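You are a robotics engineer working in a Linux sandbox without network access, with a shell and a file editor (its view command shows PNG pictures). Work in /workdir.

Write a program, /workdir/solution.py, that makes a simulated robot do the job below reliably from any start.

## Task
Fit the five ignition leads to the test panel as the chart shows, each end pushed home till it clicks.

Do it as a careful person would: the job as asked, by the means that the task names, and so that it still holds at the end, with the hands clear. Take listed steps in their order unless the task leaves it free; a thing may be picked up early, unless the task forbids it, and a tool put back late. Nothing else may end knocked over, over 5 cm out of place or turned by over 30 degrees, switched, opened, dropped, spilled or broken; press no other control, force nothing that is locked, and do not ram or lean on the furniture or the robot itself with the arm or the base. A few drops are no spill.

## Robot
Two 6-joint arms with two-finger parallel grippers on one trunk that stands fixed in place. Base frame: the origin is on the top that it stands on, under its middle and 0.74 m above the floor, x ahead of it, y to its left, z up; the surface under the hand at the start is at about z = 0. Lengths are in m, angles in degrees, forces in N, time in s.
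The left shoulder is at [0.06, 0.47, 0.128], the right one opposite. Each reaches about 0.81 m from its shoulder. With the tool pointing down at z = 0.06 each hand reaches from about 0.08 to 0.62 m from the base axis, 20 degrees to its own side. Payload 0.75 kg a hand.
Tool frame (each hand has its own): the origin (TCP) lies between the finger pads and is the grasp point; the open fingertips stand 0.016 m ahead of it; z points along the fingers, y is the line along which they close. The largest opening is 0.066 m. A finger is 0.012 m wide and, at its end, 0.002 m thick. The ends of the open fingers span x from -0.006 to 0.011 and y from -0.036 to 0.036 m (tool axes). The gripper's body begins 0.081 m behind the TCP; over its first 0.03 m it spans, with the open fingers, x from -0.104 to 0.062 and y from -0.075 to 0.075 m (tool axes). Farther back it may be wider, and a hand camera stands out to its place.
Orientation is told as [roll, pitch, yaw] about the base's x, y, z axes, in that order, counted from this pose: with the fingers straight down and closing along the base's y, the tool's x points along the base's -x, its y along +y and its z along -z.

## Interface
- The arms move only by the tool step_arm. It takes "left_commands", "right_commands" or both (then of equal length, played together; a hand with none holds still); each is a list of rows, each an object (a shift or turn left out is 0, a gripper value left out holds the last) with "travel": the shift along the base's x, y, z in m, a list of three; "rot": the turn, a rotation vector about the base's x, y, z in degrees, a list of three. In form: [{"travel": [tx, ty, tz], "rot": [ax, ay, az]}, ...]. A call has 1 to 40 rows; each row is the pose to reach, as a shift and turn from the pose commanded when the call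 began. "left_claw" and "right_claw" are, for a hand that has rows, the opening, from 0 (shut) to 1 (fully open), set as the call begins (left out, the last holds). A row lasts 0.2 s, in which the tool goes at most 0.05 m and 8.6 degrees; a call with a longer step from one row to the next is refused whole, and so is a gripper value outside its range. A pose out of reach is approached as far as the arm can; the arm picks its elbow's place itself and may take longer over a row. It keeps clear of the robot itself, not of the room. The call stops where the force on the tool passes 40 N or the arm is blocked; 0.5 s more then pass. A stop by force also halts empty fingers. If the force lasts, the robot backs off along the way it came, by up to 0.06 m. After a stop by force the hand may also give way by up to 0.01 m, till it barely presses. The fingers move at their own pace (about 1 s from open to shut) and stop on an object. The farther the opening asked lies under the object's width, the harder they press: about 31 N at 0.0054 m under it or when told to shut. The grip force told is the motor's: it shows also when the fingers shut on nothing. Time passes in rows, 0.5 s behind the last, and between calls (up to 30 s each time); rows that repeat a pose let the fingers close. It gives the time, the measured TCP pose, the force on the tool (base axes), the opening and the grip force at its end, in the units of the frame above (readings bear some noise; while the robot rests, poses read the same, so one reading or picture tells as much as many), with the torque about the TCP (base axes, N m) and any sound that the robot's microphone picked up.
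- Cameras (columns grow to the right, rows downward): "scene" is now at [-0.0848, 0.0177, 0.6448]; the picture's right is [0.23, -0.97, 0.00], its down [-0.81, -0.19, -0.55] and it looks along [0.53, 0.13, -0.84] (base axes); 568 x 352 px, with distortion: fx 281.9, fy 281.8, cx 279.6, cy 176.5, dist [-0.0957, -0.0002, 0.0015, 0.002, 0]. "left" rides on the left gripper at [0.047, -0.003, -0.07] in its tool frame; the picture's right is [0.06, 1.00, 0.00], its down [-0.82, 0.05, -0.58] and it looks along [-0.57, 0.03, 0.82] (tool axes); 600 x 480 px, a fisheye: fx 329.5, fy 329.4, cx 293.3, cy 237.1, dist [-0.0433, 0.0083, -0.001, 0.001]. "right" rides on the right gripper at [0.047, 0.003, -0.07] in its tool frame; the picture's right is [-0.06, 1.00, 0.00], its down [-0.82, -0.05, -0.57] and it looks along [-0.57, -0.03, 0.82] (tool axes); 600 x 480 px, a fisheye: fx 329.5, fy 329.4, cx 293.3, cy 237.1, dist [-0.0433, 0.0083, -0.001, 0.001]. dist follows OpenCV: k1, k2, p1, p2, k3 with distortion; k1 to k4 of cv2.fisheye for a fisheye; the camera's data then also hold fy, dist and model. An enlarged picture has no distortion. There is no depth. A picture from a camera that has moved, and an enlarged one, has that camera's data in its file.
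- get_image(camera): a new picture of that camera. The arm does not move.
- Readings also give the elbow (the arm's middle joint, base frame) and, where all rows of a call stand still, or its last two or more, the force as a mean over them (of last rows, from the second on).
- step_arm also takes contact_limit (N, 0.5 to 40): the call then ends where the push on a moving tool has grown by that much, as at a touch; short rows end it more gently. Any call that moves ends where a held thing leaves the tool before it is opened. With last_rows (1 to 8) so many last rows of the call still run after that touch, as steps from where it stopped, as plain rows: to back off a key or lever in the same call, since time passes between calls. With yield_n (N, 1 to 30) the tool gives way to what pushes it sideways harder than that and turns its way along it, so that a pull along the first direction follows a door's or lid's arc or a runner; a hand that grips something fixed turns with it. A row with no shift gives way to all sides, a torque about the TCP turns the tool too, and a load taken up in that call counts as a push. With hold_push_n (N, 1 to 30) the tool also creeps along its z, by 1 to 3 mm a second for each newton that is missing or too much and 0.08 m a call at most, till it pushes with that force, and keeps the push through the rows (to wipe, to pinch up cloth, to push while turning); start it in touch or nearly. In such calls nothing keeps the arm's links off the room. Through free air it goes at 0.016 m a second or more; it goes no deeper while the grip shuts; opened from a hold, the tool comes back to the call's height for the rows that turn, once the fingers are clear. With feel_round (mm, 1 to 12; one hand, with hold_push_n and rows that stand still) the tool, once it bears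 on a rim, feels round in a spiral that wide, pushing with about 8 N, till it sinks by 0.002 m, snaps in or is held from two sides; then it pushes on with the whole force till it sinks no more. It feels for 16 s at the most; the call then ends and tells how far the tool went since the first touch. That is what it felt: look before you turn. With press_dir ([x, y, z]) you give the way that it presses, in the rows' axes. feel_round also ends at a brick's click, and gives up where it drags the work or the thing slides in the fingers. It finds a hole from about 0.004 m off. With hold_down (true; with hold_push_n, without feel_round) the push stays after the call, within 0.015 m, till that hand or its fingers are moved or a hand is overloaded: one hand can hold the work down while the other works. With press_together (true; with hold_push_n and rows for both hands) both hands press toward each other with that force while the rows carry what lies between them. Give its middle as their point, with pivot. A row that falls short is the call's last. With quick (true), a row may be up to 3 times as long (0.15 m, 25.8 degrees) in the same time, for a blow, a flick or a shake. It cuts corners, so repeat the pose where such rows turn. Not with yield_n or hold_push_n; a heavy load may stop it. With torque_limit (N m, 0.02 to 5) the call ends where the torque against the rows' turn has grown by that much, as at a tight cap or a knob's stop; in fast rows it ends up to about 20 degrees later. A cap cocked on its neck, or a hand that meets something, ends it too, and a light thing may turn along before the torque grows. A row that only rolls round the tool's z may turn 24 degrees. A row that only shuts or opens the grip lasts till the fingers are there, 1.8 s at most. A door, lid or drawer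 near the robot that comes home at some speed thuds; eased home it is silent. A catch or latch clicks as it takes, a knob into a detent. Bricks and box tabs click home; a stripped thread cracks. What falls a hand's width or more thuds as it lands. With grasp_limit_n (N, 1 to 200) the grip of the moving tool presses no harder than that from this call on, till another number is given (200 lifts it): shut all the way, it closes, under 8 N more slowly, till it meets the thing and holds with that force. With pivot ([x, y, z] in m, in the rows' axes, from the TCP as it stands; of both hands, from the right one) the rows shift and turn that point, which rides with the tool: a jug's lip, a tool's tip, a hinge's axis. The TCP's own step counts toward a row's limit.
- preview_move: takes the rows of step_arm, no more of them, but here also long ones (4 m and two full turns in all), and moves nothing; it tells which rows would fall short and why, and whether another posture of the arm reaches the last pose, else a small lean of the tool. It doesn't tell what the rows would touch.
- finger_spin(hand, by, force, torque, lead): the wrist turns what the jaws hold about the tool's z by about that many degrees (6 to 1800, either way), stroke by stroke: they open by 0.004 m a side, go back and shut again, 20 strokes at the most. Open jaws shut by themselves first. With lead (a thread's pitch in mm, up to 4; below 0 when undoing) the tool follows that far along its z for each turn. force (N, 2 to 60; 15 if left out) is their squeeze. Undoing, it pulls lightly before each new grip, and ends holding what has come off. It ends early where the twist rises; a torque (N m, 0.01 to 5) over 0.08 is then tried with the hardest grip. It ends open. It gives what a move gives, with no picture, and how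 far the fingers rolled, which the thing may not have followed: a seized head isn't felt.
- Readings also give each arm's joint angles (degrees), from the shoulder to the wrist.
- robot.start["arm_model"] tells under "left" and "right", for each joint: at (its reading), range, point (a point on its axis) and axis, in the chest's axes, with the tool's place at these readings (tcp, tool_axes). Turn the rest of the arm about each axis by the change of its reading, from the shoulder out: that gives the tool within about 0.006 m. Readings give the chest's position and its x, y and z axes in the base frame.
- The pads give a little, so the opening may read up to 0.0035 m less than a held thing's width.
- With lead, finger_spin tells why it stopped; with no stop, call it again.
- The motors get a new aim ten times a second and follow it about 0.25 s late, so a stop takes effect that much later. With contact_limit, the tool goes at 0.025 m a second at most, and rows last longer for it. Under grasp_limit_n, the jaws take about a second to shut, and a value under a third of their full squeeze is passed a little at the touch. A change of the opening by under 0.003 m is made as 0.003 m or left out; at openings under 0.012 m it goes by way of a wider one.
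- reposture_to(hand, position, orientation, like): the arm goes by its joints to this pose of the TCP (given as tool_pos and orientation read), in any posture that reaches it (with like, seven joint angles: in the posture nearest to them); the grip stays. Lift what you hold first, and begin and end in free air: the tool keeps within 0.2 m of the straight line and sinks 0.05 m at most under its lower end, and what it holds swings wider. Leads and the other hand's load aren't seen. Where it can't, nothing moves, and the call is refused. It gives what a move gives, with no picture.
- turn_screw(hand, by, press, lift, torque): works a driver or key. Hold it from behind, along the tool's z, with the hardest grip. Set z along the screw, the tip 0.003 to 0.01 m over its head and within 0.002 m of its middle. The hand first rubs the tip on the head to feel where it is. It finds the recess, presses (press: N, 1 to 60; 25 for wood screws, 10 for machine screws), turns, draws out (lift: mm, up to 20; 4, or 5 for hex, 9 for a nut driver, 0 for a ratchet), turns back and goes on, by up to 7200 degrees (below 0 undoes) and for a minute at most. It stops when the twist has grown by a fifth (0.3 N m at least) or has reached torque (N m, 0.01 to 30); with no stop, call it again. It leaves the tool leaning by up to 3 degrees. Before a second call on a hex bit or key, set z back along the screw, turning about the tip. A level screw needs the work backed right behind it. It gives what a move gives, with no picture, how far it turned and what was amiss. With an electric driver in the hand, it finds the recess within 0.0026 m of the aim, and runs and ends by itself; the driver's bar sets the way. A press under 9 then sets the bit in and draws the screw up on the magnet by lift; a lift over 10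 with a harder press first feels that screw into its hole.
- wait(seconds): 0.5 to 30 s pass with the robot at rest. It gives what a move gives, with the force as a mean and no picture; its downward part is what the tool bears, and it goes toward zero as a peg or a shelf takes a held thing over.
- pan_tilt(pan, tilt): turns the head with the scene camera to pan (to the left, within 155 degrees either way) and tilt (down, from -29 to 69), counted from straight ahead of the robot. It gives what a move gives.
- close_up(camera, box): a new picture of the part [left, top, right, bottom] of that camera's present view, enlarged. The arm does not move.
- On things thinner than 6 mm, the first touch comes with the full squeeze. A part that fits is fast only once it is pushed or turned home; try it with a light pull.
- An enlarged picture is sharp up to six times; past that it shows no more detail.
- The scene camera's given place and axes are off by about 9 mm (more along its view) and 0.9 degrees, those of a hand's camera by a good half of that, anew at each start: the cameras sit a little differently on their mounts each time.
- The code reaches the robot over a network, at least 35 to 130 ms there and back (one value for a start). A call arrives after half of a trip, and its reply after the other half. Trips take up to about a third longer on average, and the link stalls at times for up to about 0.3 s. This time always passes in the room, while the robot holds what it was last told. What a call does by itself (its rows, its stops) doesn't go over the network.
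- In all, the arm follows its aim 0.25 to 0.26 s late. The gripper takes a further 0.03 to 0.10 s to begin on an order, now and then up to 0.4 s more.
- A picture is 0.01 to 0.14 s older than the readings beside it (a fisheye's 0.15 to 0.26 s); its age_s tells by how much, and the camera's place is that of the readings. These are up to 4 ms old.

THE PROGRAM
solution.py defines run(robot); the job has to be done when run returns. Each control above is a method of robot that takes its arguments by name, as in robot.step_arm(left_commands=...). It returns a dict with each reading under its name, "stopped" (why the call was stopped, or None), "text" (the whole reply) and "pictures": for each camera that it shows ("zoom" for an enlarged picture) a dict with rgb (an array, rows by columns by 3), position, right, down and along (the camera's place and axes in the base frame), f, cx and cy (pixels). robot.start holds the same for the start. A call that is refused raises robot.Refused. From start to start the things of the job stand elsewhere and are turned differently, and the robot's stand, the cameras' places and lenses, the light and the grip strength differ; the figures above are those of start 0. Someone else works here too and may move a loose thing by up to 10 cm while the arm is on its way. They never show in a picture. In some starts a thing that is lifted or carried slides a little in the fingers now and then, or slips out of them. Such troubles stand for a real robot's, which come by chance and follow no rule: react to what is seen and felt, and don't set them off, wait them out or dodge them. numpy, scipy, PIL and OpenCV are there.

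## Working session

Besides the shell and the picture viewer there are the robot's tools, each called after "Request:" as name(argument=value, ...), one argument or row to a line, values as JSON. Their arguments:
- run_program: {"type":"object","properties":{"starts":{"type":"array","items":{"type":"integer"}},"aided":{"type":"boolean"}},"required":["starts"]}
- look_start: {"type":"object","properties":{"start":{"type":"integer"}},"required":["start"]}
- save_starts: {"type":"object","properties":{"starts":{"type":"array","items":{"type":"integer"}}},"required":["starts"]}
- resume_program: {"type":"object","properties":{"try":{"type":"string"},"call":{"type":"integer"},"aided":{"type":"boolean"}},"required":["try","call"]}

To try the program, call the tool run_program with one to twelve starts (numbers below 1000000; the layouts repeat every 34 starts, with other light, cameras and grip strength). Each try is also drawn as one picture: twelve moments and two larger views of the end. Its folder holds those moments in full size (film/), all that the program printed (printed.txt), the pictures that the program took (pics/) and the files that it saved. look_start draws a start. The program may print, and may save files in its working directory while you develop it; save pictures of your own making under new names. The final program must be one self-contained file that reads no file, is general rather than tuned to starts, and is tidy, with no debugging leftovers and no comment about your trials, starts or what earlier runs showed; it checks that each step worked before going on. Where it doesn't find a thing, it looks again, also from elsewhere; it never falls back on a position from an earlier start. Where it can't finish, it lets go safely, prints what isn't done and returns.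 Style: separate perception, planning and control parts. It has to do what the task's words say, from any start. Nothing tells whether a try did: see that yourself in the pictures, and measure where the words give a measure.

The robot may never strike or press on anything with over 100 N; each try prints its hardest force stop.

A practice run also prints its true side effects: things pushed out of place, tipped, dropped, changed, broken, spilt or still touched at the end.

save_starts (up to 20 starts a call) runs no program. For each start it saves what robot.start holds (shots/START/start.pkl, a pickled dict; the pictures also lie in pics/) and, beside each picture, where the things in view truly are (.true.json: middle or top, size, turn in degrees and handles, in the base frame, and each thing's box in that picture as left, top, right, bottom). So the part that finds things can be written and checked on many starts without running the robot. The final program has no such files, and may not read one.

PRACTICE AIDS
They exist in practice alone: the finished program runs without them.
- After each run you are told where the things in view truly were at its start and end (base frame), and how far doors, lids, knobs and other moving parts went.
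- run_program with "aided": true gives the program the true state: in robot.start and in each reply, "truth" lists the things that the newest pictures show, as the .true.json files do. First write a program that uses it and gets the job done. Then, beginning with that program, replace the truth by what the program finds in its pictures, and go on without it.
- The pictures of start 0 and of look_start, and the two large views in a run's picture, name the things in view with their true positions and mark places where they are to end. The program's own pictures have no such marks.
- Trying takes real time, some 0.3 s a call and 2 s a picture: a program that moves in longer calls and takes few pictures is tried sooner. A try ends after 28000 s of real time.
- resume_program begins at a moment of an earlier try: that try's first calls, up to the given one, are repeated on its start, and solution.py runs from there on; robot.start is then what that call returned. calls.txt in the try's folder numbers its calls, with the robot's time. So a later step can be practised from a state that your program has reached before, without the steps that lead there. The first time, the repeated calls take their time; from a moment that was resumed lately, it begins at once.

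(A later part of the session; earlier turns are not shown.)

```bash
cd /workdir && sed -n 1131,1720p solution.py
```

```text
        if held is not None:
            fingers = np.r_[fingers, plug_balls(held)]
        return self.gap(tool, fingers, but), min(self.gap(tool, body, but), height)


def shortfall(value, wanted):
    return max(0.0, 1 - value / wanted) ** 2


def strain(angles):
    """Cost of a posture that is stretched out or has its wrist nearly straight."""
    return 4 * shortfall(angles[2] - 0.4, 0.45) + 3 * shortfall(angles[4] - 0.2, 0.5)


# ======================================================================================
# Planning: fitting a plug
# ======================================================================================

@dataclass(frozen=True, eq=False)
class Fit:
    """How the hand stands when the plug that it holds is home."""
    pose: Pose
    inward: np.ndarray
    roll: float
    cost: float

    @property
    def up(self):
        """Square to the plug, the way in which the fingers come off it."""
        return unit(np.cross(self.inward, self.pose.R[:, 1]))

    def drawn(self, back, up=0.0):
        return self.pose.moved(up * self.up - back * self.inward)


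def grip_frame(plug, pitch, roll, depth):
    """The tool's pose for a grip on a lying plug, with the fingertips level with its underside."""
    R = align(heading(yaw_of(plug.axis)), plug.axis) @ tool_axes(yaw_of(plug.axis), pitch, roll)
    upright = tool_axes(0, pitch)
    tips = FINGER_OUTLINE[2:4] @ upright.T
    offset = [-tips[:, 0].mean() + 3 * MM, 0, -tips[:, 2].min() - plug.shape.radius]
    return Pose(plug.at(depth) + R @ upright.T @ offset, R)


def usual_depth(kind):
    return SHAPES[kind].shoulder - (12 if kind == "boot" else 9) * MM


def usual_hold(kind, pitch):
    """A plug in the tool frame, as a grip with this pitch should leave it."""
    plug = Plug(kind, np.zeros(3), X_AXIS)
    return plug.seen_from(grip_frame(plug, pitch, 0.0, usual_depth(kind)))


def levelled(held):
    """The tool's axes at which the held plug points along x and the fingers close along y."""
    across = unit(Y_AXIS - held.axis[1] * held.axis)
    return np.array([held.axis, across, np.cross(held.axis, across)])


def release_opening(kind):
    return 2 * SHAPES[kind].radius + 5 * MM


def plan_fit(room, model, side, held, socket, rolls=range(-15, 66, 5)):
    """The best roll about the held plug's axis for pushing it into the socket, or None."""
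    seated = room.seated(socket)
    upright = room.panel.R @ levelled(held)
    best = None
    for roll in sorted(rolls, key=abs):
        if best is not None and (roll / 50) ** 2 > best.cost:
            break
        R = turn(seated.axis * np.radians(-side * roll)) @ upright
        pose = Pose(seated.tip - R @ held.tip, R)
        angles = model.posture(pose.moved(np.array([12, 0, 8]) * MM))
        if angles is None:
            continue
        fingers, body = room.gaps(model, model.inverse(pose, angles), release_opening(held.kind), but=socket)
        cost = strain(angles) + 6 * shortfall(fingers, 5 * MM) + 6 * shortfall(body, 20 * MM) + (roll / 50) ** 2
        if fingers > 0 and body > 4 * MM and (best is None or cost < best.cost):
            best = Fit(pose, seated.axis, roll, cost)
    return best


# ======================================================================================
# Planning: gripping a plug
# ======================================================================================

HOVER, ABOVE = 45 * MM, 20 * MM


@dataclass(frozen=True, eq=False)
class Grip:
    """How the hand takes a lying plug: its lean, how far behind the tip, and from where it comes."""
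    plug: Plug
    pitch: float
    roll: float
    depth: float
    cost: float
    standoff: np.ndarray
    gaps: tuple = (5 * MM, 5 * MM)     # between the plug and the open fingers, on its right and on its left
    crowding: float = 0.0              # from 0 to 1, how likely the fingers are to catch something else too

    @property
    def radius(self):
        return float(np.interp(self.depth, *self.plug.shape.profile.T))

    @property
    def opening(self):
        return sum(self.gaps) + 2 * self.radius

    @property
    def across(self):
        return unit(np.cross(Z_AXIS, self.plug.axis))

    @property
    def centred(self):
        """The tool's pose with the plug midway between the fingers, and the lower one clear of the bench."""
        dip = self.plug.shape.radius * abs(np.sin(np.radians(self.roll)))
        air = max(self.plug.middle[2] - self.plug.shape.radius - 4 * MM, 0)
        return grip_frame(self.plug, self.pitch, self.roll, self.depth).moved(max(dip - air, 0) * Z_AXIS)

    @property
    def held(self):
        return self.plug.seen_from(self.centred)

    @property
    def pose(self):
        return self.centred.moved((self.gaps[1] - self.gaps[0]) / 2 * self.across)

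    @property
    def above(self):
        return self.pose.moved(ABOVE * Z_AXIS)

    @property
    def hover(self):
        return self.pose.moved(HOVER * Z_AXIS + self.standoff)

    def holds(self, opening):
        """Whether shut fingers that stand this wide have what they were meant to take."""
        return -4 * MM < opening - 2 * self.radius < 0.5 * MM

    def sweep(self, side, near, far):
        """Rows of points beside the plug, between two distances from it, that a fingertip passes over."""
        middle = self.plug.at(self.depth) - (self.plug.shape.radius - 3 * MM) * Z_AXIS
        rows = middle + side * (self.radius + np.arange(near, far, MM))[:, None] * self.across
        return rows[:, None] + grid((self.plug.axis, 7 * MM, 1.75 * MM))


def fitting_holds(room, model, side, kind, socket):
    """Pitch, roll, depth and cost of the grips from which a plug can go into the socket."""
    holds = []
    for pitch in (20, 26, 33, 40):
        fit = plan_fit(room, model, side, usual_hold(kind, pitch), socket)
        if fit is not None:
            holds += [(pitch, roll, usual_depth(kind), fit.cost + ((pitch - 26) / 20) ** 2 + (roll / 14) ** 2)
                      for roll in (0, -10, 10, -18, 18, -28, 28, -38, 38)]
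    return holds


def shifting_holds(room, plug):
    """For some places on a lying plug, the grips there that only serve to lay it elsewhere.

    Its cable will do as well, except where that of a fitted lead might be taken for it.
    """
    shape = plug.shape
    depths = [(usual_depth(plug.kind), 0.0), (shape.nose + 6 * MM, 0.5)]
    if not any(room.under_leads(point, 25 * MM) for point in (plug.rear, plug.at(shape.length + 28 * MM))):
        depths += [(shape.length + 12 * MM, 0.7), (shape.length + 28 * MM, 1.2)]
    return [[(pitch, roll, depth, cost + abs(pitch - 20) / 40 + abs(roll) / 20)
             for pitch in (-25, 0, 20, 36) for roll in (0, -15, 15, -30, 30)] for depth, cost in depths]


def place_fingers(grip, sight):
    """The grip with the depth and gaps at which the shutting fingers meet the least of what the sight shows.

    Where something lies close beside the plug, the finger leaves no gap and wedges in between the two.
    """
    stray = 0.12 * max(grip.depth - grip.plug.shape.length, 0)     # by which a cable may leave the plug's line

    def best_gap(option, side):
        gaps = []
        for gap in (5 * MM, 3.5 * MM, 0):
            points = option.sweep(side, stray + sight.BLUR, stray + max(gap + 3 * MM, sight.BLUR + MM))
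            share = sight.clutter(points).mean(1).max()
            gaps.append((share + 20 * (5 * MM - gap), share, stray + gap))
        return min(gaps)

    options = []
    for shift in (0, -3 * MM, 3 * MM):
        option = replace(grip, depth=grip.depth + shift)
        costs, shares, gaps = zip(*(best_gap(option, side) for side in (-1, 1)))
        options.append((sum(costs) + 20 * abs(shift), replace(option, gaps=gaps, crowding=np.tanh(3 * sum(shares)))))
    return min(options, key=lambda option: option[0])[1]


def plan_grip(room, model, plug, holds):
    """The best of these holds for a lying plug, or None. Near the panel the hand comes from in front of it."""
    standoffs = [(12 * MM * plug.axis, 0.0)] + [(-back * MM * room.panel.R[:, 0], back / 100) for back in (15, 40)]
    options = [Grip(plug, pitch, roll, depth, cost + extra, standoff)
               for pitch, roll, depth, cost in holds for standoff, extra in standoffs]
    best = None
    for grip in sorted(options, key=lambda grip: grip.cost):
        if best is not None and grip.cost > best.cost:
            break
        postures = [model.posture(pose) for pose in (grip.pose, grip.above, grip.hover.moved(10 * MM * Z_AXIS))]
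        if any(angles is None for angles in postures) or abs(postures[0][5] - postures[2][5]) > 1:
            continue
        fingers, body = np.min([room.gaps(model, angles, grip.opening) for angles in postures], 0)
        cost = grip.cost + strain(postures[2]) / 2 + 4 * shortfall(fingers, 10 * MM) + 4 * shortfall(body, 20 * MM)
        cost += 2 * (room.gap(grip.hover, plug_balls(grip.held)) < 2 * MM)
        if fingers > MM and body > 5 * MM and (best is None or cost < best.cost):
            best = replace(grip, cost=cost)
    return best


@dataclass(frozen=True, eq=False)
class Rest:
    """Where a plug had best be laid: how far out from the panel's middle, and near which point of its cable."""
    outward: float = 0.26
    tether: np.ndarray = None


def plan_rest(room, model, bench, held, side, rest):
    """The tool's pose for laying a held plug on a free spot on the arm's side, or None.

    The farther out, the farther ahead it has to lie, because of the arm's own foot.
    """
    outward = np.clip(rest.outward, 0.26, 0.5)
    home = room.panel.apply([-0.08 + 0.6 * (outward - 0.26), room.MIDDLE + side * outward, held.shape.radius])
    options = []
    for shift in grid((X_AXIS, 0.15, 0.025), (Y_AXIS, 0.2, 0.025)):
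        for yaw in (0, 25, 50):
            plug = Plug(held.kind, home + shift, heading(side * yaw))
            along = np.linspace(plug.tip, plug.rear, 5)
            if room.on_bench(plug.tip, 0.08) and (rest.tether is None or norm(plug.rear - rest.tether) < 0.2):
                free = min(bench.at("room", along).min(), 20 * MM) * (1 - bench.at("unseen", along).max())
                options.append((norm(shift) / 0.05 + abs(yaw - 30) / 60 - free / 0.008 + 4 * room.in_front(plug), plug))
    for _, plug in sorted(options, key=lambda option: option[0]):
        R = align(X_AXIS, plug.axis) @ levelled(held)
        pose = Pose(plug.tip - R @ held.tip, R)
        angles = model.posture(pose.moved(0.06 * Z_AXIS))
        if angles is not None:
            fingers, body = room.gaps(model, model.inverse(pose, angles), 30 * MM)
            if fingers > 20 * MM and body > 5 * MM:
                return pose
    return None


def plan_station(room, model, place):
    """A pose near this place from which the hand's camera looks down on the bench, or None."""
    for shift in sorted(grid((X_AXIS, 0.04, 0.04), (Y_AXIS, 0.12, 0.04), (Z_AXIS, 0.04, 0.04)), key=norm):
        for pitch in (12, 0, 25):
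            pose = Pose(place + shift, tool_axes(0, pitch))
            angles = model.posture(pose)
            if angles is not None and min(room.gaps(model, angles, FULL_OPENING)) > 30 * MM:
                return pose
    return None


# ======================================================================================
# Planning: routes
# ======================================================================================


def line(model, start, goal, step=20 * MM):
    """Postures from start to goal that keep the tool on a straight line where the arm can."""
    a, b = model.forward(start).p, model.forward(goal).p
    count = int(max(norm(b - a) / step, np.abs(goal - start).max() / 0.12)) + 1
    path = []
    for share in np.linspace(0, 1, count + 1)[1:-1]:
        seed = start + share * (goal - start)
        angles = model.inverse(Pose(a + share * (b - a), model.forward(seed).R), seed)
        path.append(seed if angles is None or angles[2] < 0.35 else angles)
    return path + [goal]


def shifted_posture(model, angles, shift):
    """The posture with the tool shifted, drawn in toward the shoulder if need be; or None."""
    pose = model.forward(angles).moved(shift)
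    inward = unit((model.points[1] - pose.p) * [1, 1, 0])
    for step in np.arange(0, 0.13, 0.015):
        other = model.posture(pose.moved(step * inward))
        if other is not None and abs(other[5] - angles[5]) < 2:
            return other
    return None


def plan_route(room, model, start, goal, opening, held, height):
    """Postures from start to goal by way of a cruising height, in front of the panel if need be; or None."""

    def vias(angles, level, front):
        place = room.panel.local(model.forward(angles).p)
        lift, back = max(level - place[2], 0) * Z_AXIS, min(front - place[0], 0) * room.panel.R[:, 0]
        first = back if place[2] < CAP_HEIGHT else lift
        return [shifted_posture(model, angles, shift) for shift in (first, lift + back) if norm(shift) > 5 * MM]

    def clearance(path):
        return min(min(room.gaps(model, angles, opening, held=held)) for angles in path)

    wanted = min(20 * MM, clearance([start, goal]) - MM)
    best, best_gap = None, min(3 * MM, wanted - 3 * MM)
    for level, front in itertools.product((height, height + 0.05, height + 0.1), (1.0, -0.08, -0.13)):
        stops = [start, *vias(start, level, front), *vias(goal, level, front)[::-1], goal]
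        stops = [angles for angles in stops if angles is not None]
        legs = [line(model, a, b) for a, b in zip(stops, stops[1:]) if norm(a - b) > 1e-6]
        path = sum(legs, []) or [goal]
        gap = clearance(path)
        if gap > best_gap:
            best, best_gap = path, gap
        if gap >= wanted:
            break
    return best


# ======================================================================================
# Control: one arm
# ======================================================================================


class Setback(Exception):
    """A step did not work; the job looks again and tries anew."""


class Arm:
    """Moves one arm to true poses, and presses with it, in spite of its soft joints."""

    PLAY = np.radians([0.15, 0.6, 0.45, 0.15, 0.2, 0.18])     # by which friction makes each joint lag
    STIFFNESS = np.array([68.0, 200, 240, 45, 120, 8])         # of each joint, in N m a radian
    TURNING = np.radians(0.1)                                  # a joint's step that is worth a reversal
    MOST_LAG = 63 * MM                                         # beyond this a push needs hold_push_n
    EMPTY = 9 * MM                                             # an opening that is too narrow for a plug

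    def __init__(self, robot, hand):
        self.robot, self.hand, self.side = robot, hand, SIDES[hand]
        self.nominal = Kinematics.of(robot.start, hand)
        self.calibration = Calibration(self.nominal, ORIGIN)
        self.lens = View(robot.start["pictures"][hand])
        self.parking = Pose(np.array([0.24, 0.48 * self.side, 0.33]), tool_axes(0, 0))
        self.heard, self.held = "", None
        self.take(robot.start)
        self.mount = self.reading.inverse() @ self.lens.pose
        self.aim, self.slack = self.angles, np.zeros(6)

    @property
    def model(self):
        return self.calibration.model

    @property
    def pose(self):
        return self.model.forward(self.angles)

    def take(self, reply):
        """Note the readings of a reply."""
        axes = Rotation.from_euler("xyz", reply[f"{self.hand}_orientation"], degrees=True).as_matrix() @ TOOL_DOWN
        self.reading = Pose(np.array(reply[f"{self.hand}_tool_pos"]), axes)
        rough = np.radians(reply[f"{self.hand}_joint angles"])[JOINTS]
        fine = self.nominal.inverse(self.reading, rough)
        self.angles = fine if fine is not None and np.abs(fine - rough).max() < 0.03 else rough
        self.opening = reply[f"{self.hand}_opening"]
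        self.heard += str(reply.get("heard", ""))
        return reply

    def drive(self, aims, opening=None, **options):
        """Command these joint angles, one set a row. Returns why the call was stopped, or None."""
        origin = self.nominal.forward(self.aim)
        steps = [origin.to(self.nominal.forward(aim)) for aim in aims]
        options[f"{self.hand}_commands"] = [{"travel": step[:3].tolist(), "rot": np.degrees(step[3:]).tolist()}
                                            for step in steps]
        if opening is not None:
            options[f"{self.hand}_claw"] = float(np.clip(opening / FULL_OPENING, 0, 1))
        try:
            stopped = self.take(self.robot.step_arm(**options))["stopped"]
        except self.robot.Refused as refusal:
            raise Setback(f"a move of the {self.hand} arm was refused: {refusal}") from refusal
        self.aim, self.slack = (self.angles, np.zeros(6)) if stopped else (aims[-1], self.slack)
        return stopped

    def rows(self, aims, pace):
        """The way from the present command through these aims, cut into steps that fit into a row."""
        rows = [self.aim]
        for aim in aims:
            step = self.nominal.forward(rows[-1]).to(self.nominal.forward(aim))
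            count = int(max(norm(step[:3]) / pace, norm(step[3:]) / 0.11) + 0.999) or 1
            rows += list(np.linspace(rows[-1], aim, count + 1)[1:])
        return rows[1:]

    def grip(self, opening):
        self.drive([self.aim], opening)

    def follow(self, path, pace=40 * MM, opening=None):
        """Pass through these postures; each joint's command leads by the play that it has to take up."""
        start = before = self.aim - self.PLAY * self.slack
        aims = []
        for angles in path:
            self.slack = np.clip(self.slack + (angles - before) / self.TURNING, -1, 1)
            aims.append(angles + self.PLAY * self.slack)
            before = angles
        rows = self.rows(aims, pace)
        for first in range(0, len(rows), 30):
            part = rows[first:first + 30]
            stopped = self.drive(part + part[-1:], opening)
            if stopped:
                raise Setback(f"the {self.hand} arm was {stopped}")
        trust = 0.6 + 0.4 * ramp(np.abs(before - start).max(), 0.03, 0.1)
        self.aim = self.aim + trust * (self.angles - before)

    def wound(self, pose, point, force):
        """The aim at which the joints are wound up so that a point of the tool at this pose presses with that force."""
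        angles = self.model.inverse(pose, self.angles)
        if angles is None:
            raise Setback(f"the {self.hand} arm cannot reach that far")
        tool, points, axes = self.model.chain(angles)
        jacobian = np.c_[np.cross(axes, tool.apply(point) - points), axes].T
        onward = angles - self.angles + np.linalg.solve(jacobian, np.r_[0.3 * MM * force, 0, 0, 0])
        return angles + self.PLAY * np.clip(onward / self.TURNING, -1, 1) + force @ jacobian[:3] / self.STIFFNESS

    def lag(self, aim):
        return self.nominal.forward(aim).p - self.reading.p

    def lean(self, steps, point):
        """Go through these poses and forces, with which a point of the held plug presses, a row each."""
        aims = [self.wound(pose, point, force) for pose, force in steps]
        self.drive(self.rows(aims, 25 * MM) + aims[-1:] * 2)
        if self.opening < self.EMPTY:
            raise Setback("the plug has slipped out of the fingers")

    def weakness(self, point):
        """Grows with how far the first joint gives when the hand pushes ahead at this point."""
        reach = (point - self.model.points[0])[:2]
        return norm(reach) * abs(reach[1])

    def push(self, pose, point, force):
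        """Make for this pose while a point of the tool presses straight on with that force."""
        aim = self.wound(pose, point, force)
        share = min(self.MOST_LAG / norm(self.lag(aim)), 1)
        self.lean([(pose, share * force)] * 3, point)
        if share < 1:
            way = unit(self.lag(aim) - self.lag(self.wound(pose, point, 0.9 * force)))
            self.drive(self.rows([aim], 40 * MM) + [aim] * 7, hold_push_n=float(force @ way), press_dir=way.tolist())

    def relax(self):
        """Stop pressing."""
        self.slack = np.zeros(6)
        self.drive(self.rows([self.angles] * 2, 25 * MM))

    def go(self, pose, pace=20 * MM, opening=None):
        """Move on a straight line to a pose nearby."""
        goal = self.model.inverse(pose, self.angles)
        if goal is None:
            raise Setback(f"the {self.hand} arm cannot reach that far")
        self.follow(line(self.model, self.angles, goal, pace), pace * 1.5, opening)

    def travel(self, room, pose, height, opening=None, pace=40 * MM):
        """Move to a pose far off, clear of the room."""
        goal = self.model.posture(pose)
        width = max(self.opening, opening or 0)
        path = None if goal is None else plan_route(room, self.model, self.angles, goal, width, self.held, height)
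        if path is None:
            raise Setback(f"the {self.hand} arm has no clear way")
        self.follow(path, pace, opening)

    def park(self, room, tries=3):
        """Move out of the scene camera's view of the bench, setting out anew after a stop."""
        try:
            if norm(self.pose.p - self.parking.p) > 0.04:
                self.travel(room, self.parking, 0.2)
        except Setback:
            if tries == 1:
                raise
            self.park(room, tries - 1)

    def solids(self):
        """Hulls round the links and the hand."""
        tool, points, _ = self.model.chain(self.angles)
        shoulder, elbow, wrist = points[[1, 2, 4]]
        foot = shoulder * [1, 1, 0]
        rods = [(foot, foot, 0.125), (foot, shoulder, 0.09), (shoulder, elbow, 0.06), (elbow, wrist, 0.06)]
        hand = [tool.apply(balls[:, None, :3] + (balls[:, 3, None, None] + 8 * MM) * BALL)
                for balls in (HAND_BODY, finger_balls(self.opening))]
        return [np.r_[a + radius * BALL, b + radius * BALL] for a, b, radius in rods] + hand


# ======================================================================================
# Control: pushing a plug home
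# ======================================================================================


class Insertion:
    """Works the plug that an arm holds into one socket."""

    INSIDE, OFF_LINE, LAST_STRETCH = 4 * MM, 3.5 * MM, 6.5 * MM
    # Forces ahead, away from the arm's own side and up, one after the other whenever the plug stands still.
    PUSHES = [(10, 0, 0), (14, 0, 0), (18, 0, 0), (22, 0, 3), (24, 5, -3),
              (24, -4, 0), (26, 5, 3), (26, 0, -4), (28, 6, 0)]

    def __init__(self, arm, fit, seated, held):
        self.arm, self.fit, self.seated, self.held = arm, fit, seated, held
        self.nose, self.inward, self.tip = seated.shape.nose, seated.axis, held.tip
        arm.heard = ""

    @property
    def depth(self):
        """How far the tip is beyond the socket's mouth."""
        return self.nose + (self.arm.pose.apply(self.tip) - self.seated.tip) @ self.inward

    @property
    def in_line(self):
        return norm(np.cross(self.arm.pose.apply(self.tip) - self.seated.tip, self.inward)) < self.OFF_LINE

    @property
    def clicked(self):
        return "snap" in self.arm.heard and self.depth > self.nose - self.INSIDE

    @property
    def deep(self):
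        """Whether the socket would hold the plug by itself."""
        return self.clicked or self.in_line and self.depth > self.nose - self.LAST_STRETCH

    def pose_at(self, depth):
        return self.fit.drawn(self.nose - depth)


    def enter(self):
        """Set the tip on the mouth and circle it under a light push until it slips in."""
        for gap in (10, 3):
            self.arm.go(self.pose_at(-gap * MM), pace=4 * MM)
        steps = [(self.pose_at(depth * MM), np.zeros(3)) for depth in (-1, 1, 3)]
        for force, radius in ((4, 1.5), (7, 2.5), (10, 2.5)):
            centre = self.pose_at(max(self.depth, MM) + 2 * MM)
            ring = [centre.moved(radius * MM * turn(angle * self.inward) @ self.fit.up)
                    for angle in np.linspace(0, 2 * np.pi, 9)]
            self.arm.lean(steps + [(pose, force * self.inward) for pose in [centre] * 2 + ring + [centre]], self.tip)
            if self.depth > self.INSIDE or not self.in_line:
                break
            steps = []
        return self.depth > self.INSIDE and self.in_line

    def stroke(self, way, ahead, aside, up):
        lead = np.clip(self.nose + MM - self.depth, MM, 3 * MM) if way > 0 else -4 * MM
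        force = way * (ahead * self.inward - aside * self.arm.side * Y_AXIS) + up * Z_AXIS
        self.arm.push(self.pose_at(self.depth + lead), self.tip, force)

    def shove(self, way, pushes, done):
        """Push (way 1) or pull (way -1) until done, harder and with a waggle each time that the plug stands still."""
        pushes = list(pushes)
        while pushes and not done():
            before = self.depth
            self.stroke(way, *pushes[0])
            if way > 0 and self.clicked and self.depth < self.nose + MM:     # the click comes just before the seat
                self.stroke(way, *pushes[0])
            if way * (self.depth - before) < 2 * MM:
                del pushes[0]
        self.arm.relax()

    def push_home(self):
        self.shove(1, self.PUSHES, lambda: self.clicked or not self.in_line or self.depth > self.nose + 8 * MM)

    def withdraw(self):
        """Draw the plug out; False if it is fast in the socket."""
        self.arm.relax()
        self.shove(-1, [(0, 0, 0), (3, 0, 0), (6, 0, 0)] + self.PUSHES, lambda: self.depth < 0)
        if self.depth > self.INSIDE and self.in_line:
            return False
        self.arm.go(self.pose_at(-22 * MM), pace=8 * MM)
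        return True


# ======================================================================================
# Looking: taking the pictures that perception works on
# ======================================================================================


def zoom_box(view, points, margin):
    pixels = view.project(np.reshape(points, (-1, 3)))
    low = np.clip(pixels.min(0) - margin, 0, view.size - 40)
    high = np.clip(pixels.max(0) + margin, low + 40, view.size)
    return [int(value) for value in (*low, *high)]


@dataclass
class Survey:
    """The plugs on the bench."""
    free: dict          # the free end for each socket that holds a half-fitted lead
    leads: list         # the leads that lie there with both ends
    single: list        # the plugs whose other end is not known
    margins: dict       # by how much each free end is likelier than any other plug
    complete: bool      # whether as many plugs are seen as are left

    def doubtful(self, socket):
```

```bash
cd /workdir && sed -n 1721,1990p solution.py
```

```text
        return self.margins[socket] < (2.5 if self.complete else 5)

    def sure(self, socket):
        return self.margins[socket] > (6 if self.complete else 14)


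class Lookout:
    """Finds the panel, calibrates the arms on it, and keeps track of the leads."""

    FINGER_BOX, HELD_BOX, BENCH_BOX = [170, 100, 430, 360], [170, 80, 430, 340], [60, 0, 540, 330]
    WIDEST_ZOOM = 480
    HALF_BENCH = np.array([(0, 0, 0), (0.66, 0, 0), (0.66, 0.64, 0), (0.16, 0.58, 0)])
    # For calibration: sideways from the panel's middle, distance, yaw and roll.
    VIEWPOINTS = [(0.02, 0.2, -10, 0), (0.06, 0.2, 0, 10), (0, 0.16, -30, 0), (0.03, 0.15, 0, 30), (0.07, 0.15, 10, 0)]
    # For a second look at the bench: the hand's place, from the panel's middle toward its own side.
    STATIONS = [(-0.13, 0.1), (-0.16, 0.3), (-0.16, 0.0)]

    def __init__(self, robot, arms):
        self.robot, self.arms = robot, arms
        self.room = self.scene = self.bench = None
        self.traced = []        # the leads that were last seen lying with both ends
        self.untouched = []     # the plugs as they lay before the half-fitted lead was begun

    def scene_picture(self, points, margin=0):
        reply = self.robot.close_up(camera="scene", box=zoom_box(self.scene, points, margin))
        return View(reply["pictures"]["zoom"], self.scene.pose)

    def hand_picture(self, arm, box, tool):
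        """The sharpest picture of a box, with the camera placed for this pose of the tool, and the fingers' mask."""
        if box[2] - box[0] > self.WIDEST_ZOOM:
            view = View(self.robot.get_image(camera=arm.hand)["pictures"][arm.hand], tool @ arm.mount)
        else:
            view = View(self.robot.close_up(camera=arm.hand, box=box)["pictures"]["zoom"], tool @ arm.mount)
        return view, finger_mask(view, tool, arm.opening)

    def clear_view(self, but=None):
        for arm in self.arms.values():
            if arm is not but:
                arm.park(self.room)

    # ---- the panel

    def find_panel(self):
        """Place the panel by its sockets, and the scene camera by the panel."""
        for pan, tilt in ((0, 60), (5, 56), (-5, 63), (0, 52)):
            self.robot.pan_tilt(pan=pan, tilt=tilt)
            self.scene = View(self.robot.get_image(camera="scene")["pictures"]["scene"])
            guess = guess_panel(self.scene)
            view = self.scene_picture(guess.apply(list(SOCKETS.values())), 10)
            seen = sight_sockets(view, blank(view), guess, list(SOCKETS), 30 * MM, (0.03, 0.02))
            if seen is not None and len(seen.names) >= 7:
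                place = view.pose @ seen.camera.inverse()
                panel = Pose(place.apply(SOCKETS["middle"]) * [1, 1, 0], turn(rotvec(place.R) * Z_AXIS))
                self.scene, self.room = self.scene.at(panel @ seen.camera), Room(panel)
                return self.room
        raise Setback("the test panel is not to be seen")

    def sight(self, arm, view, hidden, slack, doubt, least):
        """Improve the arm's calibration by the open sockets in one of its pictures; False if too few are seen."""
        names = [name for name in SOCKETS if name not in self.room.plugged]
        fill_hulls(hidden, view, [plug_hull(plug) for plug in self.room.fitted_plugs()])
        seen = sight_sockets(view, hidden, self.room.panel, names, slack, doubt)
        if seen is None or len(seen.names) < least:
            return False
        arm.calibration.add(arm.angles, arm.mount, seen)
        return True

    def viewpoint(self, arm, aside, distance, yaw, roll):
        """A pose from which the hand's camera sees that part of the panel above the fingertips, or None."""
        panel = self.room.panel
        for lean in range(roll, 50, 10):
            R = panel.R @ tool_axes(arm.side * yaw, 35, -arm.side * lean)
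            sight = R @ turn(-0.26 * Y_AXIS) @ Z_AXIS
            pose = Pose(panel.apply([0, 0.04 + arm.side * aside, 0.075]) - distance * sight - R @ arm.mount.p, R)
            if arm.model.posture(pose.moved(0.015 * Z_AXIS)) is not None:
                return pose
        return None

    def locate_hand_camera(self, arm):
        """Find the camera's place on the hand from the fingers, against one background or another."""
        for shift in ((0, 0, 0), (0.04, -0.1 * arm.side, -0.06), (-0.03, -0.16 * arm.side, -0.1)):
            if any(shift):
                arm.go(arm.parking.moved(shift))
            view, _ = self.hand_picture(arm, self.FINGER_BOX, ORIGIN)
            mount = locate_camera_on_hand(view, arm.mount, arm.opening)
            if mount is not None:
                return mount
        raise Setback(f"the {arm.hand} camera does not see its fingers")

    def calibrate(self, arm):
        """Learn where the arm truly is by looking at the sockets from several sides."""
        arm.mount = self.locate_hand_camera(arm)
        arm.calibration = Calibration(arm.nominal, self.room.panel)
        places = self.room.panel.apply(list(SOCKETS.values()))
        count = 0
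        for number, viewpoint in enumerate(self.VIEWPOINTS * 2):
            pose = self.viewpoint(arm, *viewpoint)
            if pose is None or number >= len(self.VIEWPOINTS) and count >= 4:
                continue
            arm.travel(self.room, pose, 0.0, opening=FULL_OPENING)
            slack, doubt, least = (14 * MM, (0.006, 0.03), 3) if count else (55 * MM, (0.02, 0.07), 7)
            lens = arm.lens.at(arm.pose @ arm.mount)
            near = places[np.abs(lens.project(places) - lens.centre)[:, 0] < 230]
            box = zoom_box(lens, near, (slack + 8 * MM) * lens.pixels_per_metre(near.mean(0)))
            count += self.sight(arm, *self.hand_picture(arm, box, arm.pose), slack, doubt, least)
        arm.park(self.room)
        if count < 2:
            raise Setback(f"the {arm.hand} camera does not find the sockets")

    def plug_gaps(self, sockets):
        """For those of these sockets that are seen to hold their kind of plug, how far it stands out."""
        self.clear_view()
        view = self.scene_picture(self.room.panel.apply(list(SOCKETS.values()) + [(-0.07, 0, 0.05)]), 10)
        finder = PlugFinder(view, blank(view))
        seen = sight_sockets(view, blank(view), self.room.panel, list(SOCKETS), 3 * MM, (0.001, 0.002))
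        gaps = {}
        for socket in sockets:
            score, gap = finder.standing_out(self.room.seated(socket))
            open_hole = seen is not None and socket in seen.names
            if score > (0.45 if open_hole else 0.25 if socket in self.room.plugged else 0.33):
                gaps[socket] = gap
        return gaps

    # ---- the leads

    def bench_pictures(self, arm, look):
        """The bench from the head; from the second look on, also from one of the hand's stations."""
        self.clear_view()
        solids = self.room.solids() + [solid for other in self.arms.values() for solid in other.solids()]
        views = [self.scene_picture(self.HALF_BENCH * [1, side, 1]) for side in (1, -1)]
        pictures = [(view, fill_hulls(blank(view), view, solids)) for view in views]
        x, y = self.STATIONS[(look - 1) % len(self.STATIONS)]
        pose = look and plan_station(self.room, arm.model, self.room.panel.apply([x, 0.04 + y * arm.side, 0.22]))
        if pose:
            arm.travel(self.room, pose, 0.2, opening=FULL_OPENING)
            view, hidden = self.hand_picture(arm, self.BENCH_BOX, arm.pose)
            hidden[hidden.any(1).argmax() - 5:] = 1
            pictures.insert(0, (view, fill_hulls(hidden, view, self.room.solids()[1:])))
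        return pictures

    def loose_plugs(self):
        """The plugs on the bench, of each kind no more than are left to fit."""
        left = [kind for socket, kind in PLUG_FOR.items() if socket not in self.room.plugged]
        seen = [plug for plug in self.bench.plugs() if self.room.on_bench(plug.tip)]
        return [plug for kind in SHAPES for plug in [plug for plug in seen if plug.kind == kind][:left.count(kind)]]

    def raised_ends(self, sockets):
        return {socket: self.bench.shadow(self.room.seated(socket)) for socket in sockets}

    def survey(self, arm, half_fitted, look):
        """Find the plugs on the bench, and follow the cables from the sockets of the half-fitted leads."""
        self.bench = BenchMap(self.bench_pictures(arm, look))
        plugs, raised = self.loose_plugs(), self.raised_ends(half_fitted)
        if not raised:
            self.untouched = plugs + (self.untouched if look else [])
        options = [self.remembered(lead) if lead.ends[1] in plugs else self.dragged(lead)
                   for lead in self.bench.leads(plugs, list(raised.values())) if lead.ends[0] in plugs]
        gain, leads = best_pairing(options)
        self.traced = [lead for lead in leads
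                       if lead.ends[1] in plugs and (lead.cost < UNTRACED or lead.ends[1].kind == "grey")]
        hanging = {socket: lead for socket, end in raised.items() for lead in leads if lead.ends[1] is end}
        margins = {socket: gain - best_pairing([other for other in options if other is not hanging.get(socket)])[0]
                   for socket in raised}
        free = {socket: lead.ends[0] for socket, lead in hanging.items()}
        placed = {*free.values(), *(end for lead in self.traced for end in lead.ends)}
        return Survey(free, self.traced, [plug for plug in plugs if plug not in placed],
                      margins, len(plugs) + len(self.room.plugged) == len(SOCKETS))

    def remembered(self, lead):
        """A lead whose ends have not moved is still the one that was traced before."""
        for old in self.traced:
            if all(any(same_place(end, other) for other in old.ends) for end in lead.ends) and old.cost < lead.cost:
                return replace(old, ends=lead.ends)
        return lead

    def dragged(self, lead):
        """The free end of a half-fitted lead has been dragged along, so a plug that has not moved is hardly it."""
        unmoved = any(same_place(lead.ends[0], plug) for plug in self.untouched)
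        return replace(lead, cost=lead.cost + (20 if unmoved else -5))

    def undermost(self, leads):
        """Those of the leads that another one lies on."""
        found = []
        for lead, other in itertools.combinations(leads, 2):
            evidence = 0.0
            for first, second in itertools.product(lead.parts, other.parts):
                for i, j, sine in crossings(first, second):
                    view = self.scene_picture(np.r_[first[i], 0] + grid((X_AXIS, 0.07, 0.07), (Y_AXIS, 0.07, 0.07)))
                    ratio = roughness(view, first, i) / roughness(view, second, j)
                    evidence += ramp(sine, 0.15, 0.7) * np.clip(np.log(ratio), -1, 1)
            if abs(evidence) > 0.2:
                found.append(lead if evidence > 0 else other)
        return found

    def two_leads(self, sockets, half_fitted):
        """Whether the cables of the last survey make plainly more sense if this pair of sockets is not joined."""
        raised = list(self.raised_ends(sockets + half_fitted).values())
        leads = self.bench.leads(self.loose_plugs(), raised)
        others, strays, joint = ([lead for lead in leads if len({*lead.ends} & {*raised[:2]}) == n] for n in range(3))
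        plain = [lead for lead in strays if lead.cost < UNTRACED / 3]
        return best_pairing(others + plain)[0] > best_pairing(others + joint)[0] + 3.5

    def lying_plug(self, arm, guess, slack):
        """The plug under the hovering hand, and the finder that tells what lies round it."""
        box = zoom_box(arm.lens.at(arm.pose @ arm.mount), guess.middle, 150)
        finder = PlugFinder(*self.hand_picture(arm, box, arm.pose))
        plug = finder.lying(guess, slack)
        if plug is None or any(norm(plug.middle - fitted.middle) < 14 * MM for fitted in self.room.fitted_plugs()):
            raise Setback("the plug is no longer where it was seen")
        finder.hidden |= Silhouette(finder.view, plug, finder.hidden).mask
        return plug, finder

    def measure_hold(self, arm, at_socket=False):
        """See how the plug sits in the fingers, if need be from higher up; before a socket, also where that is."""
        if arm.opening < 2 * arm.held.shape.radius - 4 * MM:
            raise Setback("the fingers do not hold the plug by its body")
        for lift in (0, 20 * MM, 20 * MM):
            if lift:
                arm.go(arm.pose.moved(lift * Z_AXIS))
            view, hidden = self.hand_picture(arm, self.HELD_BOX, ORIGIN)
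            held = PlugFinder(view, hidden).held(arm.held)
            if held is not None:
                break
        else:
            raise Setback("the plug is not seen between the fingers")
        arm.held = held
        if at_socket:
            hidden |= Silhouette(view, held, hidden).mask
            self.sight(arm, view.at(arm.pose @ arm.mount), hidden, 4 * MM, (0.002, 0.01), 1)


# ======================================================================================
# The job
# ======================================================================================


@dataclass
class End:
    """A plug that is to be fitted; partner is the socket that holds the lead's other end already, if any."""
    hand: str
    kind: str
    socket: str
    partner: str


@dataclass
class Candidate:
    """A lying plug that may serve as an end, and what speaks against fitting it and against laying it elsewhere."""
    end: End
    plug: Plug
    costs: np.ndarray
    rest: Rest


@dataclass
class Choice:
    """Which arm takes a plug and how, whether it only lays the plug elsewhere, and what speaks against that."""
    candidate: Candidate
    arm: Arm
    grip: Grip
    shifting: bool
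    cost: float


class Job:
    CRUISE = 0.15
    STANDS_OUT = 4.5 * MM
    HOPELESS = 8.5     # the cost of a second end beyond which its lead is better begun anew
    TRIES, LOOKS, PRESSES = 18, 4, 4
    TOWS = 0.38, 0.5, 0.33, 0.45     # how far out a lead is laid each time that it is begun anew
```

```bash
cd /workdir && sed -n 1991,2356p solution.py
```

```text
    AIMS = (0, 0), (0, 0), (0, 1.5), (0, -1.5), (1.5, 0), (-1.5, 0)

    def __init__(self, robot):
        self.arms = {hand: Arm(robot, hand) for hand in SIDES}
        self.lookout = Lookout(robot, self.arms)
        self.room = None
        self.missed = []     # the plugs that were tried since the last one was fitted, and how
        self.latest = None   # the end with which an orange lead was last completed
        self.restarts = dict.fromkeys(SOCKETS, 0)
        self.short = {}      # by how much the plugs that have not clicked stand out of their sockets

    # ---- deciding

    def leads_to_fit(self):
        """The open ends of each lead that is not yet fitted, with the half-fitted leads first."""
        plugged = set() if self.room is None else self.room.plugged
        leads = [[End(hand, kind, socket, other if other in plugged else None)
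                  for (kind, socket), (_, other) in (ends, ends[::-1]) if socket not in plugged]
                 for hand, ends in CHART]
        return sorted(filter(None, leads), key=len)

    def half_fitted(self):
        return [lead[0].partner for lead in self.leads_to_fit() if lead[0].partner]

    def survey(self, end, look=0):
        return self.lookout.survey(self.arms[end.hand], self.half_fitted(), look)

    def clearest(self, end, survey):
        """This survey or one from elsewhere, as long as it is in doubt which plugs belong together."""
        surveys = []
        for survey in itertools.chain([survey], (self.survey(end, look) for look in range(1, self.LOOKS))):
            if survey.sure(end.partner) if end.partner else survey.complete and not survey.single:
                return survey
            surveys.append(survey)
        if end.partner:
            return max(surveys, key=lambda survey: survey.margins[end.partner])
        return max(surveys, key=lambda survey: 3 * len(survey.leads) + len(survey.single))

    def candidates(self, ends, survey):
        """The plugs that may serve as one of these ends.

        A twisted lead is kept for an outermost socket, beside which its other end can hang within reach.
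        """
        first = ends[0]
        if first.partner:
            return [self.second_end(first, survey)] if first.partner in survey.free else []
        cable = CABLE_OF[first.kind]
        leads = [lead for lead in survey.leads if CABLE_OF[lead.ends[0].kind] == cable]
        under = self.lookout.undermost(leads)
        found = [self.first_end(ends, plug, None, 2.0) for plug in survey.single if CABLE_OF[plug.kind] == cable]
        for lead in leads:
            others = [np.vstack(other.parts) for other in leads if other is not lead]
            swept = sum(self.room.swept(lead, first.socket, points) for points in others)
            twist = lead.twisted * (-9 if first.socket in OUTERMOST else 4)
            tangle = (10 if lead in under else twist) + 5 * np.sqrt(swept)
            found += [self.first_end(ends, plug, mate, tangle) for plug, mate in (lead.ends, lead.ends[::-1])]
        return found

    def first_end(self, ends, plug, mate, tangle):
        """Leads are taken from the proper hand's side: first those before the panel, and such as drag no other along.

        A lead is begun at the end that leaves the other trailing outward, clear of the fitted leads.
        If it lies badly for that, it is towed outward by the trailing end.
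        """
        room, side = self.room, SIDES[ends[0].hand]
        end = next(end for end in ends if end.kind == plug.kind)
        both = [plug] if mate is None else [plug, mate]
        outward = [room.outward(each.middle, side) for each in both]
        cost = tangle + 8 * abs(min(outward)) + 20 * (max(outward) < -0.05) + 6 * (not any(map(room.in_front, both)))
        covered = any(room.under_leads(each.middle, 25 * MM) for each in both)
        inner = mate is None or side * (mate.middle - plug.middle) @ (np.cross(Z_AXIS, plug.axis) + 0.7 * Y_AXIS) > 0
        if not inner if plug.kind == "grey" else end is not ends[0]:
            reach = max(outward) + 0.25 if covered or mate is None else min(max(outward) + 0.13, 0.42)
            return Candidate(end, plug, cost + np.array([14, 4]), Rest(reach))
        socket = room.outward(room.seated(end.socket).tip, side)
        cramped = covered or mate is not None and outward[1] < socket + 30 * MM
        costs = [8, 9] if cramped else [0, 6] if inner else [4.8, 9]
        return Candidate(end, plug, cost + np.array(costs), Rest(tether=mate and mate.rear))

    def second_end(self, end, survey):
        plug = survey.free[end.partner]
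        covered = self.room.under_leads(plug.middle, 10 * MM, but=end.partner)
        cost = self.HOPELESS * (survey.doubtful(end.partner) or covered)
        return Candidate(end, plug, cost + np.array([0, 5]), self.tethered(end))

    def tethered(self, end):
        return Rest(tether=self.room.seated(end.partner).rear)

    def handicap(self, candidate, arm, shifting):
        """What speaks against a way of dealing with a plug, apart from the grip; more if it has been tried before."""
        repeats = sum(2 + 2 * (way == (arm, shifting)) for plug, way in self.missed if same_place(candidate.plug, plug))
        return candidate.costs[shifting] + shifting * len(self.missed) + 3 * (arm.hand != candidate.end.hand) + repeats

    def choose(self, candidates, arms, sight, caution):
        """The best grip on one of these plugs, for fitting it or else for laying it elsewhere; or None.

        Caution is the cost of a grip that, as far as the sight shows, would catch another lead as well.
        """
        choices = []
        options = sorted(itertools.product(candidates, arms, (0, 1)), key=lambda option: self.handicap(*option))
        for candidate, arm, shifting in options:
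            handicap = self.handicap(candidate, arm, shifting)
            if any(choice.cost < handicap for choice in choices):
                break
            if shifting:
                ways = shifting_holds(self.room, candidate.plug)
            else:
                ways = [fitting_holds(self.room, arm.model, arm.side, candidate.plug.kind, candidate.end.socket)]
            for holds in ways:
                grip = plan_grip(self.room, arm.model, candidate.plug, holds)
                if grip is not None:
                    grip = place_fingers(grip, sight)
                    cost = handicap + grip.cost + caution * grip.crowding
                    choices.append(Choice(candidate, arm, grip, shifting, cost))
        return min(choices, key=lambda choice: choice.cost, default=None)

    # ---- handling

    def approach(self, choice):
        """Hover over the plug, and choose anew by what is seen from there, until the hand is where the grip begins."""
        arm = choice.arm
        self.lookout.clear_view(but=arm)
        arm.travel(self.room, choice.grip.hover, self.CRUISE, opening=38 * MM)
        for slack in (24 * MM, 6 * MM, 6 * MM):
            plug, finder = self.lookout.lying_plug(arm, choice.grip.plug, slack)
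            choice = self.choose([replace(choice.candidate, plug=plug)], [arm], finder, caution=12)
            if choice is None:
                raise Setback("the plug cannot be gripped where it lies")
            miss = arm.pose.to(choice.grip.hover)
            if norm(miss[:2]) < 10 * MM and abs(miss[2]) < 15 * MM and norm(miss[3:]) < 0.15:
                break
            arm.go(choice.grip.hover)
        return choice

    def pick(self, arm, grip):
        """Take the plug and lift it. Anything else that the fingers catch is let go on the spot."""
        arm.go(grip.above, opening=grip.opening)
        if norm(arm.pose.to(grip.above)[:2]) > 2 * MM:
            arm.go(grip.above)
        arm.go(grip.pose.moved(-1.5 * MM * Z_AXIS), pace=8 * MM)
        arm.grip(0.0)
        if grip.holds(arm.opening):
            arm.held = grip.held
        else:
            arm.grip(grip.opening + 4 * MM)
        arm.go(grip.above, pace=8 * MM)
        arm.go(grip.hover, pace=10 * MM)
        if arm.held is None or not grip.holds(arm.opening):
            arm.held = None
            raise Setback("the fingers have not caught the plug alone")

    def planned_fit(self, arm, socket, *rolls):
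        fit = plan_fit(self.room, arm.model, arm.side, arm.held, socket, *rolls)
        if fit is None:
            raise Setback("the plug cannot be fitted as it is held")
        return fit

    def fit(self, arm, socket):
        """Carry the held plug to its socket, push it home and let go of it."""
        seated = self.room.seated(socket)
        nose = seated.shape.nose
        fit = self.planned_fit(arm, socket)
        arm.travel(self.room, fit.drawn(nose + 40 * MM, 25 * MM), self.CRUISE, pace=30 * MM)
        for aside, above in self.AIMS:
            arm.go(fit.drawn(nose + 22 * MM))
            self.lookout.measure_hold(arm, at_socket=True)
            fit = self.planned_fit(arm, socket, (fit.roll - 5, fit.roll, fit.roll + 5))
            fit = replace(fit, pose=fit.drawn(0, above * MM).moved(aside * MM * fit.pose.R[:, 1]))
            insertion = Insertion(arm, fit, seated, arm.held)
            if insertion.enter():
                insertion.push_home()
            if insertion.deep or not insertion.withdraw():
                self.note_fitted(insertion, socket)
                return self.leave(insertion)
        raise Setback(f"the plug does not go home in socket {socket}")

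    def note_fitted(self, insertion, socket):
        self.room.plugged.add(socket)
        self.short[socket] = max(insertion.nose - insertion.depth, 2 * MM)
        if insertion.clicked:
            del self.short[socket]

    def note_empty(self, socket):
        self.room.plugged.remove(socket)
        self.short.pop(socket, None)
        if self.latest and socket in (self.latest.socket, self.latest.partner):
            self.latest = None

    def leave(self, insertion):
        """Let go of a plug that is in its socket."""
        arm = insertion.arm
        arm.relax()
        arm.held = None
        arm.grip(release_opening(insertion.held.kind))
        arm.go(arm.pose.moved(45 * MM * insertion.fit.up - 10 * MM * insertion.inward), pace=10 * MM)

    def retakes(self, socket, arms):
        """For each of these arms that can take the plug in this socket, the work on it."""
        seated = self.room.seated(socket)
        insertions = []
        for arm in arms:
            holds = fitting_holds(self.room, arm.model, arm.side, seated.kind, socket)
            if holds:
                held = usual_hold(seated.kind, min(holds, key=lambda hold: hold[3])[0])
                insertions.append(Insertion(arm, plan_fit(self.room, arm.model, arm.side, held, socket), seated, held))
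        if not insertions:
            raise Setback(f"no hand can take the plug in socket {socket}")
        return insertions

    def retake(self, insertion, gap):
        """Grip a plug that stands out of its socket by this much."""
        arm, fit = insertion.arm, insertion.fit
        arm.travel(self.room, fit.drawn(gap + 10 * MM, 45 * MM), self.CRUISE, release_opening(insertion.held.kind) + MM)
        for up in (20 * MM, 0, 0):
            arm.go(fit.drawn(gap, up), pace=6 * MM)
        arm.grip(0.0)

    def press(self, socket, number):
        """Take a plug anew that stands short of home, first with the arm that pushes harder there, and push on."""
        mouth = self.room.panel.apply(SOCKETS[socket])
        insertions = self.retakes(socket, sorted(self.arms.values(), key=lambda arm: arm.weakness(mouth)))
        insertion = insertions[number % len(insertions)]
        try:
            self.retake(insertion, self.short[socket])
            insertion.push_home()
            self.note_fitted(insertion, socket)
        finally:
            self.leave(insertion)

    def unplug(self, arm, socket, rest):
        """Pull a plug out of its socket and lay it down."""
        self.restarts[socket] += 1
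        insertion, = self.retakes(socket, [arm])
        try:
            self.retake(insertion, self.short.get(socket, 0.0))
            if not insertion.withdraw():
                raise Setback(f"the plug does not come out of socket {socket}")
        except Setback:
            self.leave(insertion)
            raise
        self.note_empty(socket)
        arm.held, self.missed, self.lookout.untouched = insertion.held, [], []
        self.lay_aside(arm, rest)

    def put_down(self, arm, rest):
        """Let go of the held plug just over a free spot."""
        pose = plan_rest(self.room, arm.model, self.lookout.bench, arm.held, arm.side, rest)
        if pose is not None:
            arm.travel(self.room, pose.moved(40 * MM * Z_AXIS), min(arm.pose.p[2] + 0.06, self.CRUISE), pace=30 * MM)
            arm.go(pose.moved(14 * MM * Z_AXIS), pace=8 * MM)

    def let_go(self, arm):
        arm.held = None
        arm.grip(30 * MM)
        if arm.pose.p[2] < HOVER:
            arm.go(arm.pose.moved(25 * MM * Z_AXIS), pace=12 * MM)

    def lay_aside(self, arm, rest):
        """Leave the hand empty, whatever it holds."""
        try:
            arm.relax()
            if arm.held is not None and arm.opening > 1.5 * MM:
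                self.put_down(arm, rest)
        except Setback as setback:
            print(f"Letting go where the hand is: {setback}")
        self.let_go(arm)

    def handle(self, choice):
        """Take the chosen plug and fit it. If that is not the plan, or fails, lay it down again."""
        arm, candidate = choice.arm, choice.candidate
        try:
            choice = self.approach(choice)
            self.pick(arm, choice.grip)
            if not choice.shifting:
                self.lookout.measure_hold(arm)
                self.fit(arm, candidate.end.socket)
        finally:
            if candidate.end.socket in self.room.plugged:
                self.missed = []
            else:
                self.missed.append((candidate.plug, (arm, choice.shifting)))
                self.lay_aside(arm, candidate.rest)

    # ---- the whole

    def prepare(self):
        for arm in self.arms.values():
            arm.follow(line(arm.model, arm.angles, arm.model.posture(arm.parking)), opening=36 * MM)
        self.room = self.lookout.find_panel()
        for arm in self.arms.values():
            self.lookout.calibrate(arm)

    def attempt(self, ends):
        """One try at a lead: look, take a plug, and fit it or lay it where it can be taken better.

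        An end that turns out to belong to another lead is pulled out again. So is a half-fitted lead
        whose free end cannot be told or taken; it is towed into the open.
        """
        first, latest = ends[0], self.latest
        survey = self.survey(first)
        if latest and self.lookout.two_leads([latest.socket, latest.partner], self.half_fitted()):
            print(f"Sockets {latest.partner} and {latest.socket} seem to hold two different leads.")
            return self.unplug(self.arms[latest.hand], latest.socket, self.tethered(latest))
        survey = self.clearest(first, survey)
        choice = self.choose(self.candidates(ends, survey), self.arms.values(), self.lookout.bench, caution=1.5)
        hopeless = choice is None or choice.cost > self.HOPELESS
        if hopeless and first.partner and self.restarts[first.partner] < len(self.TOWS):
            return self.unplug(self.arms[first.hand], first.partner, Rest(self.TOWS[self.restarts[first.partner]]))
        if choice is None:
            raise Setback("no plug for it is seen that can be gripped")
        self.handle(choice)
        if first.partner and first.kind != "grey" and not self.missed and self.restarts[first.socket] < 3:
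            self.latest = first

    def review(self, ends):
        """Bring what is known of the fitted plugs, and of these ends, into line with what is seen."""
        gaps = self.lookout.plug_gaps(sorted(self.room.plugged | {end.socket for end in ends}))
        for socket, gap in gaps.items():
            if socket not in self.room.plugged or gap > self.STANDS_OUT:
                self.room.plugged.add(socket)
                self.short[socket] = gap
        for socket in sorted(self.room.plugged - set(gaps)):
            print(f"The plug is no longer in socket {socket}.")
            self.note_empty(socket)

    def work(self):
        tries, presses = dict.fromkeys(SOCKETS, 0), dict.fromkeys(SOCKETS, 0)
        while True:
            short = [socket for socket in self.short if presses[socket] < self.PRESSES]
            leads = [ends for ends in self.leads_to_fit() if tries[ends[0].socket] < self.TRIES]
            if not short and not leads:
                return
            socket = short[0] if short else leads[0][0].socket
            try:
                if short:
                    presses[socket] += 1
                    self.press(socket, presses[socket] - 1)
                else:
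                    tries[socket] += 1
                    self.attempt(leads[0])
            except Setback as setback:
                print(f"Setback at socket {socket}: {setback}")
            self.review([] if short else leads[0])

    def finish(self):
        """Leave the hands open and clear, and tell what is not done."""
        for arm in self.arms.values():
            try:
                if arm.held is not None:
                    self.let_go(arm)
                if self.room is not None:
                    arm.park(self.room)
            except Setback as setback:
                print(f"The {arm.hand} arm stays where it is: {setback}")
        left = [end.socket for lead in self.leads_to_fit() for end in lead] + list(self.short)
        print(f"Not done: no plug is home in {', '.join(left)}." if left else "All five leads are fitted.")


def run(robot):
    job = Job(robot)
    try:
        job.prepare()
        job.work()
    except (Setback, robot.Refused) as setback:
        print(f"Giving up: {setback}")
    job.finish()
```

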